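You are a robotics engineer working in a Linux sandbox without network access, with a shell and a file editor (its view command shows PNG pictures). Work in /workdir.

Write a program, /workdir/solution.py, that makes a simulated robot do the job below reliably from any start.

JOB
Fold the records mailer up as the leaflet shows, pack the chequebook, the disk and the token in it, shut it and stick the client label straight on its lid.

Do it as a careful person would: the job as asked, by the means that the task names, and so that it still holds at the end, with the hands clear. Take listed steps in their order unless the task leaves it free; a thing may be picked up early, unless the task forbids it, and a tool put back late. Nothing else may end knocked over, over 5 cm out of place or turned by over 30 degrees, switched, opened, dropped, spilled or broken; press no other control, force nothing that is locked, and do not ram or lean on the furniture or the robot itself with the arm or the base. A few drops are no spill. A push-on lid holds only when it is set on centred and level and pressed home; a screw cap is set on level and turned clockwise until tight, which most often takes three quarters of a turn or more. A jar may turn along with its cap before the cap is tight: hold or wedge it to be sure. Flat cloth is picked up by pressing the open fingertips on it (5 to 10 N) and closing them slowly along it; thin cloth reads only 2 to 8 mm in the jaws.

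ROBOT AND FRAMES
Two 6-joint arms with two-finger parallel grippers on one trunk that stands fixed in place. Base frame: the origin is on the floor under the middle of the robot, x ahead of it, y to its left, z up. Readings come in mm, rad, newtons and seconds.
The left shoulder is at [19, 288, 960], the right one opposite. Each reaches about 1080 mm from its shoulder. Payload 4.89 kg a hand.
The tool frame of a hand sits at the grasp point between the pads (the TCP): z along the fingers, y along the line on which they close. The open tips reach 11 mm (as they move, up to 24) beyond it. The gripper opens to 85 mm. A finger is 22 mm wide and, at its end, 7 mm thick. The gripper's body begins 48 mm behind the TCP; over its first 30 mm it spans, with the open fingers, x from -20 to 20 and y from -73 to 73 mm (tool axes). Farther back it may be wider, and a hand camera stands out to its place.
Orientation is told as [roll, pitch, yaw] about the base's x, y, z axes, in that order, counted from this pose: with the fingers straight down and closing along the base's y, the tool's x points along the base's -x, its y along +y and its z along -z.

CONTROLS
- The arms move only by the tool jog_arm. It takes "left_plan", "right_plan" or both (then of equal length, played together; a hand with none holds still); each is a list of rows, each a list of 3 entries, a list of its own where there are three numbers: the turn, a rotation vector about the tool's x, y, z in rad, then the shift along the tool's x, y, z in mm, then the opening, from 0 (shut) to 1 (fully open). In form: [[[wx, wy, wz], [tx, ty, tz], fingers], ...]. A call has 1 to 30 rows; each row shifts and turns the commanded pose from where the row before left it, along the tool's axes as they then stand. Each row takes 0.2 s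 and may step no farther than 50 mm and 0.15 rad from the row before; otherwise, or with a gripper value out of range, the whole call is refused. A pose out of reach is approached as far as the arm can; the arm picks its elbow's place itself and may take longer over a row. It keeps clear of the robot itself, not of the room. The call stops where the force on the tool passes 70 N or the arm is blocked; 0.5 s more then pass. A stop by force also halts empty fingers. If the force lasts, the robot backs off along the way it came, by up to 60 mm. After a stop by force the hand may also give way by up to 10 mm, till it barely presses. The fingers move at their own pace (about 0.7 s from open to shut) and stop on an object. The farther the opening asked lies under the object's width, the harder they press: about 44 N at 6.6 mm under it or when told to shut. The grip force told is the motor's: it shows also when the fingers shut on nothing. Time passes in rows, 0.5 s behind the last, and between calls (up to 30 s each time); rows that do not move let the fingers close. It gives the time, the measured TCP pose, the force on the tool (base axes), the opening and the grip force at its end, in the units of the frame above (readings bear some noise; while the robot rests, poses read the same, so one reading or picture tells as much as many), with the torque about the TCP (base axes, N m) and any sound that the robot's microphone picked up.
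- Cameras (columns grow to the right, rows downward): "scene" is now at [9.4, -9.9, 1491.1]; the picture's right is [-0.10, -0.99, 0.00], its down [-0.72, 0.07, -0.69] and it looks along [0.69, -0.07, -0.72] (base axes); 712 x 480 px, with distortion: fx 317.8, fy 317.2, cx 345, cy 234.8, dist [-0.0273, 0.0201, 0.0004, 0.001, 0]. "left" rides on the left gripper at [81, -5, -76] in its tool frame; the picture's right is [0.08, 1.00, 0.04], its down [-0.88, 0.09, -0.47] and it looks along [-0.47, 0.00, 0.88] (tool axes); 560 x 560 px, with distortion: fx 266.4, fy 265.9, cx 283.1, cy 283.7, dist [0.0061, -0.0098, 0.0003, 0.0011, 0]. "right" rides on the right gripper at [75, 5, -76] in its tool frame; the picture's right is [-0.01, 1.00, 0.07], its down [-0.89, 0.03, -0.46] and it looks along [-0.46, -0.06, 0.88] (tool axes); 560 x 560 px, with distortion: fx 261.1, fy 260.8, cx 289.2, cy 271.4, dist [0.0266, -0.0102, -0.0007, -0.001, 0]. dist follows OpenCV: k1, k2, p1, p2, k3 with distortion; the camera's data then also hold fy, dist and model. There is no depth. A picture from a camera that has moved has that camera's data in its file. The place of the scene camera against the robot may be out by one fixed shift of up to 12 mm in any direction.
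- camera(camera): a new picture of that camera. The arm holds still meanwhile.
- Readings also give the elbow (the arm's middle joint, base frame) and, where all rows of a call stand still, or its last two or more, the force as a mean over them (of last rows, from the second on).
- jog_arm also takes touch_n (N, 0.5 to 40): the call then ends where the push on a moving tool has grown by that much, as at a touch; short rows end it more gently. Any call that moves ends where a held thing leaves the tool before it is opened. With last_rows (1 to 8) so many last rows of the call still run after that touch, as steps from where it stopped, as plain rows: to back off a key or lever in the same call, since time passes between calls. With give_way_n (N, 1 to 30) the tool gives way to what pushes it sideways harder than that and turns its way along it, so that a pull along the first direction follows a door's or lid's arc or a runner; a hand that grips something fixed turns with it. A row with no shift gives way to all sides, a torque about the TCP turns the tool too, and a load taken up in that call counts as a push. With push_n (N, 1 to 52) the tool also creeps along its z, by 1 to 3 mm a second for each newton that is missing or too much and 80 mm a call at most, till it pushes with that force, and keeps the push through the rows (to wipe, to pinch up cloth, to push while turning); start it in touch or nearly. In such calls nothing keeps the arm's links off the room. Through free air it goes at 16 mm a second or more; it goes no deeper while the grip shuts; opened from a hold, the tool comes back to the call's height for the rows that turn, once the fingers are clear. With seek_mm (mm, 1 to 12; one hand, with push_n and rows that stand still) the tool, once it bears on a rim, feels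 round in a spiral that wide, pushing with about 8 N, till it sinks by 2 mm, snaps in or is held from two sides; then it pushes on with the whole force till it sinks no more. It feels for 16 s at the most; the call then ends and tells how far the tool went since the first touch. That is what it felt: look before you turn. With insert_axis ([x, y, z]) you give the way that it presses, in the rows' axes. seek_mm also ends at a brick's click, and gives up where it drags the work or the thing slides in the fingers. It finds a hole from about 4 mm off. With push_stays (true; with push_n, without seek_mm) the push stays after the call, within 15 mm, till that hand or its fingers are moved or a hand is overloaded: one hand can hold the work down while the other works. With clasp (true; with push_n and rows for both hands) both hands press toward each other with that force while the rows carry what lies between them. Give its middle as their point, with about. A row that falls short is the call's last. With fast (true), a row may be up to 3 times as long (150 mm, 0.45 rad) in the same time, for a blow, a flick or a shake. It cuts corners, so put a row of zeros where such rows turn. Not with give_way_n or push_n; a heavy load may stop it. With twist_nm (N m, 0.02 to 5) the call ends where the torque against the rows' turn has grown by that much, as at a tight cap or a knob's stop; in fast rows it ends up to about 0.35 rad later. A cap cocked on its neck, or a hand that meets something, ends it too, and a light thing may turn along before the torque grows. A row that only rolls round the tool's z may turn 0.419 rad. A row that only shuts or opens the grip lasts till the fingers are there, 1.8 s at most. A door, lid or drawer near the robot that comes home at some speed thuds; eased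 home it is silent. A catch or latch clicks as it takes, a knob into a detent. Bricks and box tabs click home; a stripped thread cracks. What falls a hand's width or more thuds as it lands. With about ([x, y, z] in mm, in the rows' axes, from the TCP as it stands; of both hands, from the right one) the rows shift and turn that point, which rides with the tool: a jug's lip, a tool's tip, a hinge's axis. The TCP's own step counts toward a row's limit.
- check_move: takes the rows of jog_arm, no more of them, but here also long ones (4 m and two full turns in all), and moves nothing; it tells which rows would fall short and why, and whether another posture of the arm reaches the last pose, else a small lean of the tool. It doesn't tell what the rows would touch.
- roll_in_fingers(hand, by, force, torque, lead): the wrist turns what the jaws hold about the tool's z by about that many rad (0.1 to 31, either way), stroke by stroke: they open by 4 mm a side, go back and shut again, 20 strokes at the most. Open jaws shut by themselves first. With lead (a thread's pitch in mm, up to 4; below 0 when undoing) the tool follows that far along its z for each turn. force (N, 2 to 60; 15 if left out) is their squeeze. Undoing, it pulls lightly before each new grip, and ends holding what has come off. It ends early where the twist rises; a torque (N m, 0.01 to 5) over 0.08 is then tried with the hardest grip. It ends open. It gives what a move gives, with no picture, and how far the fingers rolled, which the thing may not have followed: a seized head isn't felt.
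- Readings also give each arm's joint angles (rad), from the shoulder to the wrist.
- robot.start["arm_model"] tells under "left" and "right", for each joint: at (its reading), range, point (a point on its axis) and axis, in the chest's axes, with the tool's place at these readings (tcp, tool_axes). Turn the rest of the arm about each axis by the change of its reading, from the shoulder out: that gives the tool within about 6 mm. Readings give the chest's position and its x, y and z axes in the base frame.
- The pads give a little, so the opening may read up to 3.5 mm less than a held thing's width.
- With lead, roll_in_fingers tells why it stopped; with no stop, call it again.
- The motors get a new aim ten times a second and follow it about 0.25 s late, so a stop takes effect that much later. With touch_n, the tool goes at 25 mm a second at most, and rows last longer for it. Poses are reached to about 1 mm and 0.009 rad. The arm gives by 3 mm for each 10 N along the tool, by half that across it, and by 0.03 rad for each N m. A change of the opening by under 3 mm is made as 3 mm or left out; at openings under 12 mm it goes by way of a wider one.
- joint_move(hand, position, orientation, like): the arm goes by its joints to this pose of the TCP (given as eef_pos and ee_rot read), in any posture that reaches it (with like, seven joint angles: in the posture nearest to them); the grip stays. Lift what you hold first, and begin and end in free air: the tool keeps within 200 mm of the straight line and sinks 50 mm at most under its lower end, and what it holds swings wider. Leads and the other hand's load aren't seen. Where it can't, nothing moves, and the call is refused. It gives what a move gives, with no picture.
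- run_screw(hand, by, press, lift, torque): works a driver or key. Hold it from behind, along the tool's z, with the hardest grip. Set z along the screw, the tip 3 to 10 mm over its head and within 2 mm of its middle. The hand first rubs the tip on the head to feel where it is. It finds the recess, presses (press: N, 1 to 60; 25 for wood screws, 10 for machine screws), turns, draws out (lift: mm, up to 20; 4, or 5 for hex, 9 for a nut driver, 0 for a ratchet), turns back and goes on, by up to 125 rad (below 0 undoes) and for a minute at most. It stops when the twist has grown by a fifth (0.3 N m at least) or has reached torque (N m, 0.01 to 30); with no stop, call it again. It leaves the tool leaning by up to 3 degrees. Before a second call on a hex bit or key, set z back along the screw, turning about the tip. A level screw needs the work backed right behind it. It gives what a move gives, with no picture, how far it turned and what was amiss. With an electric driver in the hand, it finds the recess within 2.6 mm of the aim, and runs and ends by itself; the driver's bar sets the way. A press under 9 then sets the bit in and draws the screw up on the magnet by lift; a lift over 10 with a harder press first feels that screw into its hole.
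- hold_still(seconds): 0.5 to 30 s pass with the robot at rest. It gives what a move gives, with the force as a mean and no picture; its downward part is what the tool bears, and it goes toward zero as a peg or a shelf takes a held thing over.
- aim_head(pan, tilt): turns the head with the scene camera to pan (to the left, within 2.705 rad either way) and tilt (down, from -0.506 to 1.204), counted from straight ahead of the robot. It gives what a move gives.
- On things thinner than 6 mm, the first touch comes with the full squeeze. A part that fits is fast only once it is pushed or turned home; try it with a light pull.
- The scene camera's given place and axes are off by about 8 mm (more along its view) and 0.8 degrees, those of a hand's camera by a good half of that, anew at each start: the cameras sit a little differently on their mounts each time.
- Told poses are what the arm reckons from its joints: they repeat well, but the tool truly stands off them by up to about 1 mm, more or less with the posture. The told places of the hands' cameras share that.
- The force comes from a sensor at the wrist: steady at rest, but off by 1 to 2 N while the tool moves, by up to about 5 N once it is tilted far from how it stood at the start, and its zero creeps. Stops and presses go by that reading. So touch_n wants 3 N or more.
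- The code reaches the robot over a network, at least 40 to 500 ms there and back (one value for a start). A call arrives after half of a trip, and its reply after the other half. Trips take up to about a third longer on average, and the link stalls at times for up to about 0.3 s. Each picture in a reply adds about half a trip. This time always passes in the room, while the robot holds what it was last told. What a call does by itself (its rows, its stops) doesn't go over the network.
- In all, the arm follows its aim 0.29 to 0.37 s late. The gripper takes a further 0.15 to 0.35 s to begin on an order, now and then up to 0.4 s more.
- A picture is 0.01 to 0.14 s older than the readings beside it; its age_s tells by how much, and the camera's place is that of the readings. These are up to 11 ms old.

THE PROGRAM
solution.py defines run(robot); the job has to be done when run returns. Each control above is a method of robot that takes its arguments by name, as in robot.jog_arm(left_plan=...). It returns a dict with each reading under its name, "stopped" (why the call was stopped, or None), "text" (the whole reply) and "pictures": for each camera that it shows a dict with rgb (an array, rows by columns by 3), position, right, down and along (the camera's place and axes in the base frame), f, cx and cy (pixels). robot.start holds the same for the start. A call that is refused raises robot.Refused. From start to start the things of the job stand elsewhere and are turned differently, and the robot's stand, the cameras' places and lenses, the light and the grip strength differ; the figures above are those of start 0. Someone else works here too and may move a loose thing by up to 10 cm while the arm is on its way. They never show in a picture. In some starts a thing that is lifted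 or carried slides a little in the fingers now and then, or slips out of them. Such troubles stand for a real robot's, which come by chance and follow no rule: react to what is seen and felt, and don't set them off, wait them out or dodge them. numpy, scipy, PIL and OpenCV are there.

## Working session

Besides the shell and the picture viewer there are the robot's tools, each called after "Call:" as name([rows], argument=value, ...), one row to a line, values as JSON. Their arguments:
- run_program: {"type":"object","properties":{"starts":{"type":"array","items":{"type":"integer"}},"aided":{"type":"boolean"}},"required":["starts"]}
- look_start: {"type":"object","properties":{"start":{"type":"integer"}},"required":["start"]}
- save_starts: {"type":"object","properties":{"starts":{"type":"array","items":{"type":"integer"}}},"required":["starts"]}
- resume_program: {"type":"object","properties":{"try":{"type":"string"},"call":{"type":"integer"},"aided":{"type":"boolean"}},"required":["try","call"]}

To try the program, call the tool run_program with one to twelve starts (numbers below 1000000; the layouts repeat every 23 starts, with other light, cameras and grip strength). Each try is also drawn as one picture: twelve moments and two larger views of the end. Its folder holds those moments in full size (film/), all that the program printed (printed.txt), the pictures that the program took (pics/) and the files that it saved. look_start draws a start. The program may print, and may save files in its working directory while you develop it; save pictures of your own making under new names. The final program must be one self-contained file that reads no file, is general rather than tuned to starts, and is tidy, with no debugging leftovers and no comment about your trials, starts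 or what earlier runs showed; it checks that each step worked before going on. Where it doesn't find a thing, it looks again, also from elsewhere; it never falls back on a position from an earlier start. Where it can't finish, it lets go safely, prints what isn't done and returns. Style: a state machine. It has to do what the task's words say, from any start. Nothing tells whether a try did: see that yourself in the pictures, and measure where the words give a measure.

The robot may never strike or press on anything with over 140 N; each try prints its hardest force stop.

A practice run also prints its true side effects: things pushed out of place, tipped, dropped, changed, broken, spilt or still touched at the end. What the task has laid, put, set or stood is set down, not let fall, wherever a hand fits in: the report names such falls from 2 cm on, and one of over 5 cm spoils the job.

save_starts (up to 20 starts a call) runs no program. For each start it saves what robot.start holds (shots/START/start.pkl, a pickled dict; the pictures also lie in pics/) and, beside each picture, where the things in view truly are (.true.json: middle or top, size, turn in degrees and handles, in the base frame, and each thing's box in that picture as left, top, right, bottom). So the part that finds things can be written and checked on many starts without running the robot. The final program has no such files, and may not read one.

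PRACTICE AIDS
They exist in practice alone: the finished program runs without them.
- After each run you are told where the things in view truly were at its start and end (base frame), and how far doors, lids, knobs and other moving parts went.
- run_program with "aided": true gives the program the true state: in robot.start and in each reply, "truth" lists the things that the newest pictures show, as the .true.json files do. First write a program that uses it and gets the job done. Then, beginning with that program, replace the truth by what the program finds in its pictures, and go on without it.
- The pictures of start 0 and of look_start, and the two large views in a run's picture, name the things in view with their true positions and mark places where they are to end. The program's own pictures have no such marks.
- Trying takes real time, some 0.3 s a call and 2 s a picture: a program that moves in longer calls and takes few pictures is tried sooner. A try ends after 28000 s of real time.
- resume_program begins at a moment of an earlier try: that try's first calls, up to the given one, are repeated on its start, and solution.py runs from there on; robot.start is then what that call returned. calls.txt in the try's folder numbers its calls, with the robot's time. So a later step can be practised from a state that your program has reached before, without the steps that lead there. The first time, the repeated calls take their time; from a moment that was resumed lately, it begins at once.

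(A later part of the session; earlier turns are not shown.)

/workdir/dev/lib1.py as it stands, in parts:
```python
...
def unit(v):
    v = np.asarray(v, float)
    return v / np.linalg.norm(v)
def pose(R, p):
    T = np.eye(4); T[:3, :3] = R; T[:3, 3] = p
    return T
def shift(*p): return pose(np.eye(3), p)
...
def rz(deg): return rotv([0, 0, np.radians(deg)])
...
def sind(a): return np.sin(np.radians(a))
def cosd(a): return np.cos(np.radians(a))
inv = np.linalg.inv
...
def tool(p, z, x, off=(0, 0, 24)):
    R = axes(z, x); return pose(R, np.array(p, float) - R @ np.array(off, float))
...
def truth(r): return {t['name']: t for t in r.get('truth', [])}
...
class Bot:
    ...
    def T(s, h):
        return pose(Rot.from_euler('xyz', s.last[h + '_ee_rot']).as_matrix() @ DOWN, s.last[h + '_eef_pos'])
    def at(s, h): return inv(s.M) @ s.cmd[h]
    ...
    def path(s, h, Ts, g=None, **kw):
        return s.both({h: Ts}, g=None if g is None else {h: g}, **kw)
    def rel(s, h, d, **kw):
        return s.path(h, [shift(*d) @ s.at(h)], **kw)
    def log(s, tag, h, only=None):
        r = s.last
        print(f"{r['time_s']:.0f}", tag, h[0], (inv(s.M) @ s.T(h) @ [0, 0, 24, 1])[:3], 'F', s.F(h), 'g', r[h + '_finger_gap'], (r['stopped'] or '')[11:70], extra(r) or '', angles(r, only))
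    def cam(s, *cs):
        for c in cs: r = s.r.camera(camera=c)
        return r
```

Call:
resume_program(try="009_start12", call=4, aided=true)

```text
start 12: the program ran to its end; ended at 53 s after 19 calls; force stops 0; side effects: records is still touched; picture: runs/011_start12/film.png
truly, at the start (base frame, mm): records mailer middle [778.0, -176.0, 736.0], turned -36.0 degrees; chequebook middle [682.0, 89.0, 743.0], turned -70.0 degrees; records mailer inside top [780.0, -173.0, 738.0], turned -36.0 degrees; disk middle [529.0, 32.0, 743.0], turned -143.0 degrees; token middle [751.0, 164.0, 743.0], turned 28.0 degrees; client label middle [1051.0, -231.0, 805.0], turned -42.0 degrees; records mailer front wall middle [723.0, -251.0, 736.0], turned to 0.0 degrees (shut 90.0, open 0.0); records mailer left front ear middle [632.0, -183.0, 736.0], turned to -0.0 degrees (shut 90.0, open 0.0); records mailer right front ear middle [816.0, -317.0, 736.0], turned to -0.0 degrees (shut 90.0, open 0.0); records mailer left outer wall middle [677.0, -102.0, 736.0], turned to 0.0 degrees (shut 90.0, open 0.0); records mailer right outer wall middle [879.0, -250.0, 736.0], turned to 0.0 degrees (shut 90.0, open 0.0); records mailer left wall top middle [646.0, -80.0, 736.0], turned to -0.0 degrees (shut 90.0, open 0.0); records mailer right wall top middle [910.0, -272.0, 736.0], turned to -0.0 degrees (shut 90.0, open 0.0); records mailer left inner wall middle [616.0, -58.0, 736.0], turned to -0.0 degrees (shut 90.0, open 0.0); records mailer back wall middle [833.0, -100.0, 736.0], turned to -0.0 degrees (shut 90.0, open 0.0); blue desk pad middle [838.0, -101.0, 733.0], turned -42.0 degrees
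truly, at the end (base frame, mm): records mailer middle [780.0, -174.0, 736.0], turned -35.0 degrees; chequebook middle [682.0, 88.0, 743.0], turned -70.0 degrees; records mailer inside top [782.0, -171.0, 738.0], turned -35.0 degrees; disk middle [529.0, 32.0, 743.0], turned -143.0 degrees; token middle [751.0, 164.0, 743.0], turned 28.0 degrees; client label middle [1051.0, -231.0, 805.0], turned -42.0 degrees; records mailer left outer wall middle [677.0, -102.0, 736.0], turned to 0.0 degrees (shut 90.0, open 0.0); records mailer front wall middle [727.0, -250.0, 739.0], turned to 4.4 degrees (shut 90.0, open 0.0); records mailer left front ear middle [634.0, -184.0, 739.0], turned to 0.0 degrees (shut 90.0, open 0.0); records mailer left wall top middle [646.0, -81.0, 736.0], turned to -0.0 degrees (shut 90.0, open 0.0); records mailer back wall middle [834.0, -97.0, 736.0], turned to 0.0 degrees (shut 90.0, open 0.0); records mailer left back ear middle [740.0, -33.0, 736.0], turned to 0.0 degrees (shut 90.0, open 0.0); blue desk pad middle [838.0, -102.0, 733.0], turned -42.0 degrees; records mailer right front ear middle [821.0, -315.0, 739.0], turned to 0.0 degrees (shut 90.0, open 0.0); records mailer left inner wall middle [616.0, -59.0, 736.0], turned to -0.0 degrees (shut 90.0, open 0.0); records mailer right outer wall middle [883.0, -246.0, 736.0], turned to -0.0 degrees (shut 90.0, open 0.0)
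truly, parts that move: records mailer front wall turns from 90 (shut) to 0 (open) degrees: 0 at the start, 0 to 4.4 on the way, 4.4 at the end; records mailer left front ear turns from 90 (shut) to 0 (open) degrees: -0 at the start, -0 to -0 on the way, 0 at the end; records mailer right front ear turns from 90 (shut) to 0 (open) degrees: -0 at the start, -0 to -0 on the way, 0 at the end; records mailer left outer wall turns from 90 (shut) to 0 (open) degrees: 0 at the start, 0 to 0 on the way, 0 at the end; records mailer right outer wall turns from 90 (shut) to 0 (open) degrees: 0 at the start, 0 to 0 on the way, -0 at the end; records mailer left wall top turns from 90 (shut) to 0 (open) degrees: -0 at the start, -0 to -0 on the way, -0 at the end; records mailer right wall top turns from 90 (shut) to 0 (open) degrees: -0 at the start, -0 to -0 on the way, -0 at the end; records mailer left inner wall turns from 90 (shut) to 0 (open) degrees: -0 at the start, -0 to -0 on the way, -0 at the end
11 push l [-45.1  -0.   -4.4] F [-2.1 -1.2 11.7] g 85.7   M[778, -176, 736] y-36 t0 
13 clear r [  29.3 -147.6    1.2] F [-0.3  0.1  0.3] g 0.0   M[778, -176, 736] y-36 t0 
15 edge r [  29.  -138.4    1. ] F [ 0.1 -0.5 -0.1] g 0.0 row 7 (right hand): the force on the tool changed by as muc  M[778, -176, 736] y-36 t0 
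15  l [-45.    0.3  -4.4] F [-2.3 -0.3 12. ] g 85.7 row 7 (right hand): the force on the tool changed by as muc  M[778, -176, 736] y-36 t0 
16 pre r [  29.2 -138.2    0.8] F [ 0.  -3.9  0.3] g 0.0   M[778, -176, 736] y-36 t0 
19 arc r [  29.5 -126.3   32.8] F [-0.1 -0.2 -0.3] g 0.0   M[779, -175, 736] y-36 t0 
19  l [-44.8   0.5  -4.3] F [-1.4 -0.1 11.7] g 85.7   M[779, -175, 736] y-36 t0 
20 away r [  29.3 -176.8   32.9] F [-0.3  0.3  0. ] g 0.0   M[779, -175, 736] y-36 t0 
24 wait r [  29.2 -176.8   32.9] F [0.  0.3 0. ] g 0.0   M[779, -175, 736] y-36 t0 
26 clear r [  29.8 -148.     0.1] F [ 0.1 -0.4  0.3] g 0.0   M[779, -175, 736] y-36 t0 
28 edge r [  29.  -138.3   -0.3] F [-0.1 -0.6 -0.1] g 0.0 row 7 (right hand): the force on the tool changed by as muc  M[779, -175, 736] y-36 t0 
28  l [-44.7   0.4  -4.3] F [-1.3  0.1 11.7] g 85.7 row 7 (right hand): the force on the tool changed by as muc  M[779, -175, 736] y-36 t0 
29 pre r [  29.6 -137.4    0.3] F [-0.3 -2.8  0.5] g 0.0   M[779, -175, 736] y-36 t0 
33 arc r [  29.  -115.8   44.6] F [-0.1 -0.3 -0.7] g 0.0   M[779, -175, 736] y-35 t0 
33  l [-44.4   0.7  -4.2] F [-1.   0.3 11.6] g 85.7   M[779, -175, 736] y-35 t0 
34 away r [  29.6 -165.8   44.9] F [0.1 0.1 0. ] g 0.0   M[779, -175, 736] y-35 t0 
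38 wait r [  29.6 -165.7   44.8] F [0.1 0.2 0.1] g 0.0   M[779, -175, 736] y-35 t0 
39 clear r [  30.7 -148.     0.6] F [ 0.  -0.2  0.6] g 0.0   M[779, -175, 736] y-35 t0 
42 edge r [  29.5 -136.7    0.6] F [ 0.4 -0.8 -0.1] g 0.0 row 8 (right hand): the force on the tool changed by as muc  M[779, -175, 736] y-35 t0 
42  l [-44.4   0.7  -4.2] F [-0.7  0.3 11.7] g 85.7 row 8 (right hand): the force on the tool changed by as muc  M[779, -175, 736] y-35 t0 
43 pre r [  29.7 -136.4    0.7] F [-1.5 -5.4  0.5] g 0.0   M[779, -175, 736] y-35 t0 
47 arc r [  30.3 -100.4   55. ] F [-0.4 -0.4 -0.2] g 0.0   M[780, -174, 736] y-35 t0 F=4
47  l [-44.2   1.2  -4.2] F [ 0.   1.  11.3] g 85.7   M[780, -174, 736] y-35 t0 F=4
49 away r [  30.  -150.5   54.6] F [-0.3  0.3  0. ] g 0.0   M[780, -174, 736] y-35 t0 F=4
52 wait r [  29.8 -150.    54.7] F [-0.3 -0.1  0.1] g 0.0   M[780, -174, 736] y-35 t0 F=4
```

```bash
cd /workdir && cat > dev/e6.py <<'EOF'
import time
def run(robot):
    t0 = time.time()
    b = Bot(robot, pose(rz(-36), [778, -176, 735]))
    F = lambda: truth(b.last)['records mailer front wall']['now']
    b.rel('left', [0, 0, 0], still=6, push_n=25, push_stays=True, insert_axis=(b.cmd['left'][:3, :3].T @ [0, 0, -1]).tolist()); b.log('push', 'left')
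    S = shift(-25, 0, 0.5) @ b.at('right')
    S = shift(-30, 0, 0) @ S
    for top in (20, 20, 20):
        b.path('right', [shift(0, 0, 5) @ b.at('right'), shift(0, 0, 5) @ S, S]); b.log('clear', 'right')
        b.rel('right', [0, 14, 0], mm=5); b.log('edge', 'right')
        T0 = b.at('right')
        arc = lambda a, r: shift(0, 68 - r * cosd(a), r * sind(a)) @ T0
        b.path('right', [arc(a, 68 - a / 20) for a in range(5, 11, 5)]); b.log('arc', 'right')
        b.path('right', [arc(a, 68 - a / 20) for a in range(15, top + 1, 5)]); b.log('arc', 'right'); b.log('', 'left')
        b.rel('right', [0, -30, 0]); b.log('away', 'right')
        if F() > 3: break
    else: return
    print('wall', time.time() - t0)
    z = unit([0, 1, -1]); x = (-1, 0, 0)
    if F() < 11:
        b.path('right', [shift(0, 0, 5) @ S, S]); b.rel('right', [0, 13, 0], mm=5); b.log('edge', 'right')
        T0 = b.at('right'); a0 = F()
        arc = lambda a, r: shift(0, 68 * cosd(a0) - r * cosd(a), r * sind(a) - 68 * sind(a0)) @ T0
        b.path('right', [arc(a, 68) for a in range(15, 51, 5)]); b.log('arc2', 'right')
        b.rel('right', [0, -50, 0]); b.log('away', 'right')
    if F() < 11: return
    b.path('right', [tool((30, -150, 40), z, x), tool((30, -140, 1), z, x, (0, -7, 24)), tool((30, -125, 1), z, x, (0, -7, 24))]); b.log('scoop', 'right')
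    pt = lambda a, r=55: tool((30, -59 - r * cosd(a) - 1.5 * sind(a), 1.5 + r * sind(a) - 1.5 * cosd(a)), z, x, (0, 7 if a < 135 else 0, 24))
    for a in (40, 60, 90, 120):
        b.path('right', [pt(k) for k in range(20, a + 1, 10)], still=4); b.log(f'at {a}', 'right')
        b.path('right', [pt(k) for k in range(a, 19, -20)] + [pt(12, 70)], still=1); b.log('rel', 'right')
    b.rel('left', [0, 0, 10]); b.log('lift', 'left')
    print('wall', time.time() - t0)
    for i in range(2):
        b.last = robot.hold_still(seconds=10); b.log('wait', 'right')
    print('wall', time.time() - t0)
    b.cam('left')
    print('wall', time.time() - t0)
EOF
cat dev/lib1.py dev/e6.py > solution.py
```

```text
(no output)
```

Call:
resume_program(try="009_start12", call=4, aided=true)

```text
start 12: the program ran to its end; ended at 84 s after 28 calls; force stops 0; side effects: records is still touched; picture: runs/012_start12/film.png
truly, at the start (base frame, mm): records mailer middle [778.0, -176.0, 736.0], turned -36.0 degrees; chequebook middle [682.0, 89.0, 743.0], turned -70.0 degrees; records mailer inside top [780.0, -173.0, 738.0], turned -36.0 degrees; disk middle [529.0, 32.0, 743.0], turned -143.0 degrees; token middle [751.0, 164.0, 743.0], turned 28.0 degrees; client label middle [1051.0, -231.0, 805.0], turned -42.0 degrees; records mailer front wall middle [723.0, -251.0, 736.0], turned to 0.0 degrees (shut 90.0, open 0.0); records mailer left front ear middle [632.0, -183.0, 736.0], turned to -0.0 degrees (shut 90.0, open 0.0); records mailer right front ear middle [816.0, -317.0, 736.0], turned to -0.0 degrees (shut 90.0, open 0.0); records mailer left outer wall middle [677.0, -102.0, 736.0], turned to 0.0 degrees (shut 90.0, open 0.0); records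 mailer right outer wall middle [879.0, -250.0, 736.0], turned to 0.0 degrees (shut 90.0, open 0.0); records mailer left wall top middle [646.0, -80.0, 736.0], turned to -0.0 degrees (shut 90.0, open 0.0); records mailer right wall top middle [910.0, -272.0, 736.0], turned to -0.0 degrees (shut 90.0, open 0.0); records mailer left inner wall middle [616.0, -58.0, 736.0], turned to -0.0 degrees (shut 90.0, open 0.0); records mailer back wall middle [833.0, -100.0, 736.0], turned to -0.0 degrees (shut 90.0, open 0.0); blue desk pad middle [838.0, -101.0, 733.0], turned -42.0 degrees
truly, at the end (base frame, mm): records mailer middle [781.0, -147.0, 736.0], turned -17.0 degrees; chequebook middle [671.0, 88.0, 743.0], turned -81.0 degrees; records mailer inside top [782.0, -144.0, 738.0], turned -17.0 degrees; disk middle [529.0, 32.0, 743.0], turned -143.0 degrees; client label middle [1052.0, -231.0, 805.0], turned -42.0 degrees; records mailer left outer wall middle [661.0, -110.0, 736.0], turned to 0.1 degrees (shut 90.0, open 0.0); records mailer front wall middle [755.0, -228.0, 759.0], turned to 40.8 degrees (shut 90.0, open 0.0); records mailer left front ear middle [647.0, -194.0, 758.0], turned to 0.0 degrees (shut 90.0, open 0.0); records mailer back wall middle [809.0, -58.0, 736.0], turned to 0.0 degrees (shut 90.0, open 0.0); blue desk pad middle [839.0, -102.0, 733.0], turned -42.0 degrees; records mailer left wall top middle [625.0, -99.0, 737.0], turned to -0.0 degrees (shut 90.0, open 0.0); records mailer left back ear middle [700.0, -25.0, 737.0], turned to 1.2 degrees (shut 90.0, open 0.0); records mailer left inner wall middle [589.0, -87.0, 737.0], turned to -0.0 degrees (shut 90.0, open 0.0); records mailer right front ear middle [864.0, -262.0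, 758.0], turned to 0.0 degrees (shut 90.0, open 0.0); records mailer right outer wall middle [900.0, -185.0, 736.0], turned to 0.0 degrees (shut 90.0, open 0.0); records mailer right back ear middle [917.0, -93.0, 736.0], turned to 0.0 degrees (shut 90.0, open 0.0)
truly, parts that move: records mailer front wall turns from 90 (shut) to 0 (open) degrees: 0 at the start, 0 to 76.2 on the way, 40.8 at the end; records mailer left front ear turns from 90 (shut) to 0 (open) degrees: -0 at the start, -0 to -0 on the way, 0 at the end; records mailer right front ear turns from 90 (shut) to 0 (open) degrees: -0 at the start, -0 to -0 on the way, 0 at the end; records mailer left outer wall turns from 90 (shut) to 0 (open) degrees: 0 at the start, 0 to 1.6 on the way, 0.1 at the end; records mailer right outer wall turns from 90 (shut) to 0 (open) degrees: 0 at the start, 0 to 0 on the way, 0 at the end; records mailer left wall top turns from 90 (shut) to 0 (open) degrees: -0 at the start, -0 to -0 on the way, -0 at the end; records mailer right wall top turns from 90 (shut) to 0 (open) degrees: -0 at the start, -0 to -0 on the way, -0 at the end; records mailer left inner wall turns from 90 (shut) to 0 (open) degrees: -0 at the start, -0 to -0 on the way, -0 at the end
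 
15 edge r [ -25.5 -138.5    0.4] F [  0.4 -12.9   2. ] g 0.0   M[778, -176, 736] y-36 t0 
16 arc r [ -25.3 -136.9   11.1] F [  1.1 -13.1  -0.9] g 0.0   M[779, -175, 736] y-36 t0 F=9
18 arc r [ -25.  -133.6   22.8] F [  1.8 -14.9   0.4] g 0.0   M[779, -175, 736] y-36 t0 F=19
18  l [-44.8   0.7  -4.5] F [-5.6 -0.4 24.7] g 85.7   M[779, -175, 736] y-36 t0 F=19
19 away r [ -25.9 -158.3   23.5] F [-0.3  0.   0.1] g 0.0   M[779, -175, 736] y-36 t0 F=3
21 clear r [ -25.8 -147.5    0.2] F [ 0.  -0.2  0.1] g 0.0   M[779, -175, 736] y-36 t0 F=3
22 edge r [ -25.8 -137.3    0. ] F [ -1.1 -12.1   1.1] g 0.0   M[779, -175, 736] y-36 t0 F=3
24 arc r [ -25.7 -135.8   11.5] F [  0.9 -10.9  -0.6] g 0.0   M[779, -175, 736] y-36 t0 F=12
25 arc r [ -26.  -132.5   22. ] F [ -0.2 -11.9   0.1] g 0.0   M[779, -175, 736] y-36 t0 F=22
25  l [-44.5   0.9  -4.5] F [-4.9  0.1 24.8] g 85.7   M[779, -175, 736] y-36 t0 F=22
27 away r [ -25.6 -158.3   23.2] F [-0.3  0.3  0.2] g 0.0   M[779, -175, 736] y-36 t0 F=5
wall 43.40639066696167
30 edge r [ -25.9 -137.     0.2] F [ 0.5 -6.4  0.3] g 0.0   M[779, -175, 736] y-36 t0 F=5
32 arc2 r [ -25.9 -112.5   48.1] F [-2.2 -7.7  3.7] g 0.0   M[779, -175, 736] y-36 t0 F=51
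35 away r [ -24.9 -160.4   46.1] F [-0.5  0.   0.2] g 0.0   M[780, -175, 736] y-36 t0 F=22
39 scoop r [  30.8 -119.5    5.5] F [ 1.2 -0.4 -0.2] g 0.0   M[780, -175, 736] y-36 t0 F=22
41 at 40 r [  30.5 -106.8   29.9] F [ 1.3 -1.1 -3.4] g 0.0   M[780, -175, 736] y-36 t0 F=44
43 rel r [  30.  -132.1    9.5] F [ 1.5  0.3 -0.7] g 0.0   M[780, -175, 736] y-36 t0 F=23
46 at 60 r [ 30.7 -92.2  43.2] F [ 1.7 -2.2 -3.2] g 0.0   M[780, -175, 736] y-36 t0 F=61
48 rel r [  30.6 -132.     9. ] F [ 1.5  0.1 -0.2] g 0.0   M[780, -175, 736] y-36 t0 F=30
52 at 90 r [ 32.7 -69.8  51.7] F [  4.4 -15.9  -2.5] g 0.0   M[783, -170, 739] y-33 t2 F=75 LBe=2 LO=2
54 rel r [  30.5 -132.4    8.9] F [ 1.5  0.1 -0.4] g 0.0   M[782, -171, 736] y-33 t0 F=38 LBe=1
58 at 120 r [ 33.7 -41.8  46.1] F [  8.9 -14.    2.3] g 0.0   M[781, -146, 736] y-17 t0 F=76 LBe=1
60 rel r [  30.4 -132.2    9.5] F [ 1.3 -0.1 -0.5] g 0.0   M[781, -147, 736] y-17 t0 F=41 LBe=1
62 lift l [-45.2   1.8  -5.7] F [-3.6  2.8  8.7] g 87.7   M[781, -147, 736] y-17 t0 F=41 LBe=1
wall 113.47022199630737
73 wait r [  30.5 -132.     9.2] F [ 1.3 -0.1 -0.2] g 0.0   M[781, -147, 736] y-17 t0 F=41 LBe=1
84 wait r [  30.5 -132.     9.2] F [ 1.3 -0.1 -0.5] g 0.0   M[781, -147, 736] y-17 t0 F=41 LBe=1
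wall 152.27078771591187
wall 154.14603996276855
```

```bash
cd /workdir && cat > dev/vis0.py <<'EOF'
def load_pic(path):
    p = json.load(open(path.replace('.png', '.json')))
    p['rgb'] = cv2.imread(path)[:, :, ::-1].copy()
    return p
def project(pic, P):
    P = np.asarray(P, float)
    R = Rot.from_matrix(np.column_stack([pic['right'], pic['down'], pic['along']])).as_matrix()
    c = (P - pic['position']) @ R
    z = np.maximum(c[..., 2], 1e-3)
    x, y = np.clip(c[..., 0] / z, -1.8, 1.8), np.clip(c[..., 1] / z, -1.8, 1.8)
    k1, k2, p1, p2, k3 = pic['dist']; r2 = x * x + y * y
    k = 1 + r2 * (k1 + r2 * (k2 + r2 * k3))
    return np.stack([pic['f'] * (x * k + 2 * p1 * x * y + p2 * (r2 + 2 * x * x)) + pic['cx'],
                     pic['fy'] * (y * k + p1 * (r2 + 2 * y * y) + 2 * p2 * x * y) + pic['cy']], -1)
def rectify(pic, M, xr, yr, step):
    X, Y = np.meshgrid(np.arange(xr[0], xr[1], step), np.arange(yr[1], yr[0], -step))
    uv = project(pic, np.stack([X, Y, 0 * X], -1) @ M[:3, :3].T + M[:3, 3]).astype(np.float32)
    return cv2.remap(pic['rgb'], uv[..., 0], uv[..., 1], cv2.INTER_CUBIC)
EOF
cat > tmp/t.py <<'EOF'
exec(open('dev/lib1.py').read()); exec(open('dev/vis0.py').read())
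M = pose(rz(-45.8), [799.3, -315.7, 739.6])
def grid(im,xr,yr,step):
    im=im.copy(); o=im.copy()
    for x in range(int(np.ceil(xr[0]/10))*10,xr[1],10):
        c=int(round((x-xr[0])/step)); cv2.line(o,(c,0),(c,im.shape[0]),(255,255,255) if x%50 else (255,0,0),1)
        if x%20==0: cv2.putText(im,str(x),(c-14,12),0,0.4,(255,255,0),1);cv2.putText(o,str(x),(c-14,12),0,0.4,(255,255,0),1)
    for y in range(int(np.ceil(yr[0]/10))*10,yr[1],10):
        c=int(round((yr[1]-y)/step)); cv2.line(o,(0,c),(im.shape[1],c),(255,255,255) if y%50 else (255,0,0),1)
        if y%20==0: cv2.putText(im,str(y),(0,c+4),0,0.4,(255,255,0),1);cv2.putText(o,str(y),(0,c+4),0,0.4,(255,255,0),1)
    return cv2.addWeighted(im,0.7,o,0.3,0)
P='runs/004_start0/pics/'
a=grid(rectify(load_pic(P+'004_right.png'),M,(-250,-50),(-140,140),0.2),(-250,-50),(-140,140),0.2)
b=grid(rectify(load_pic(P+'009_right.png'),M,(-160,20),(40,320),0.2),(-160,20),(40,320),0.2)
cv2.imwrite('tmp/a.png',np.hstack([a,b])[:,:,::-1])
EOF
python3 tmp/t.py
```

```text
(no output)
```

View /workdir/tmp/a.png

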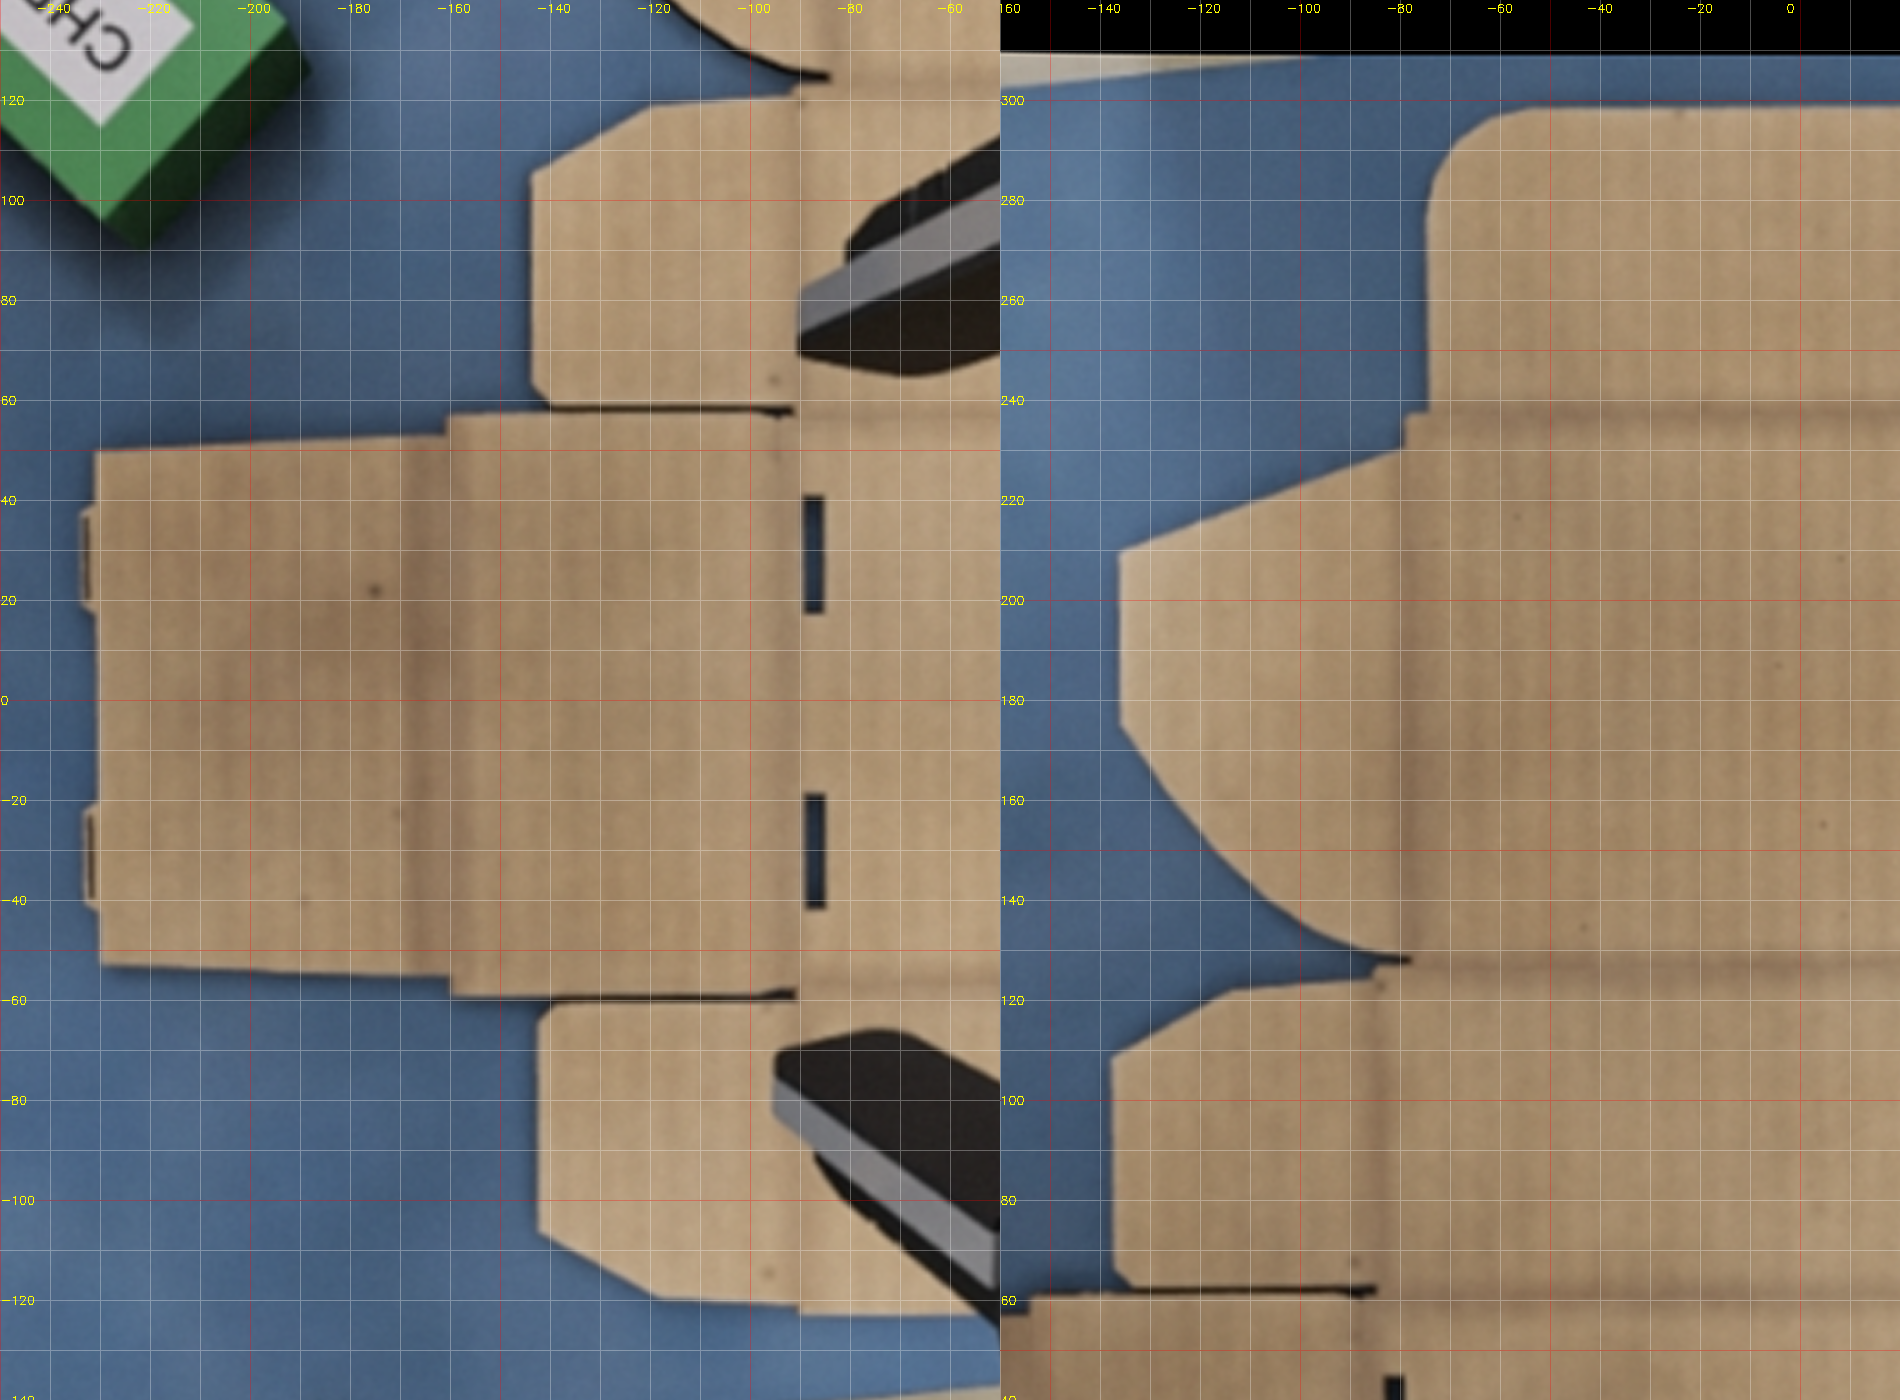

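```bash
cd /workdir && cat >> dev/lib1.py <<'EOF'

def tip_z(gap):
    return 23.8 - 0.9425 * (56.96 - np.sqrt(57.15 ** 2 - (gap / 2 - 4.93) ** 2))
LOCAL = {'left front ear': (-114, -92), 'front wall': (0, -93.1), 'left wall top': (-163.5, 0), 'left outer wall': (-125.4, 0), 'left inner wall': (-200.7, 0),
         'right front ear': (114, -92), 'left lid wing': (-105, 185.6), 'right lid wing': (105, 185.6), 'left back ear': (-114, 92.2), 'right back ear': (114, 92.2),
         'right outer wall': (125.4, 0), 'back wall': (0, 93.7), 'tuck flap': (0, 273.7), 'lid': (0, 185.6), 'right wall top': (163.5, 0), 'right inner wall': (200.7, 0)}
def flat_truth(r):
    d = truth(r); m = d['records mailer']
    A = [(0, 0)]; B = [m['centre'][:2]]
    for k, v in LOCAL.items():
        t = d.get('records mailer ' + k)
        if t and abs(t['centre'][2] - m['centre'][2]) < 3: A.append(v); B.append(t['centre'][:2])
    A = np.array(A, float); B = np.array(B, float)
    a = (A - A.mean(0)) @ [1, 1j]; c = (B - B.mean(0)) @ [1, 1j]
    yaw = np.degrees(np.angle((c * a.conj()).sum())) if len(A) > 2 else m['yaw']
    z = (m['foot_top_z'][0] + m['centre'][2] - 1.5 + m['foot_top_z'][1] - 3) / 3
    return pose(rz(yaw), np.r_[B.mean(0) - rz(yaw)[:2, :2] @ A.mean(0), z])
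EOF
cat > dev/e7.py <<'EOF'
import time, pickle
def run(robot):
    t0 = time.time()
    M = flat_truth(robot.start)
    b = Bot(robot, M); rec = []
    def snap(h):
        r = b.cam(h); rec.append((h, b.T(h), r['pictures'][h], r['truth']))
    for p, z, x in [((-10, 50, 220), (0.5, 0, -1), (-1, -0.3, 0)), ((0, 0, 120), (0.1, 0.45, -1), (0, -1, 0)), ((-70, 20, 90), (0.3, -0.2, -1), (-1, 0.8, 0))]:
        b.path('right', [tool(p, z, x)], g=1); b.log('view', 'right'); snap('right')
    b.M = flat_truth({'truth': rec[0][3]})
    z = (sind(25), 0, -cosd(25)); off = (11, 0, tip_z(60))
    b.path('right', [tool((-74, 0, 8), z, (-1, 0, 0), off)], g=60 / 85)
    b.rel('right', [0, 0, -12], mm=3, touch_n=3); b.log('touch', 'right')
    b.rel('right', [0, 0, -2.5]); b.log('press', 'right')
    for i in range(3):
        b.rel('right', [-7, 0, 0], mm=4); b.log('drag', 'right')
    b.rel('right', [-30, 0, 0], mm=8); b.log('drag', 'right')
    snap('right')
    C = shift(-40, 0, 0)
    b.path('right', [C @ pose(rz(-20), [0, 0, 0]) @ inv(C) @ b.at('right')], rad=0.05); b.log('turn', 'right')
    snap('right')
    b.rel('right', rz(-20) @ [0, 20, 0], mm=8); b.log('side', 'right')
    b.rel('right', [0, 0, 80]); b.log('up', 'right')
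    pickle.dump(rec, open('rec.pkl', 'wb'))
    print('wall', time.time() - t0)
EOF
cat dev/lib1.py dev/e7.py > solution.py
```

```text
(no output)
```

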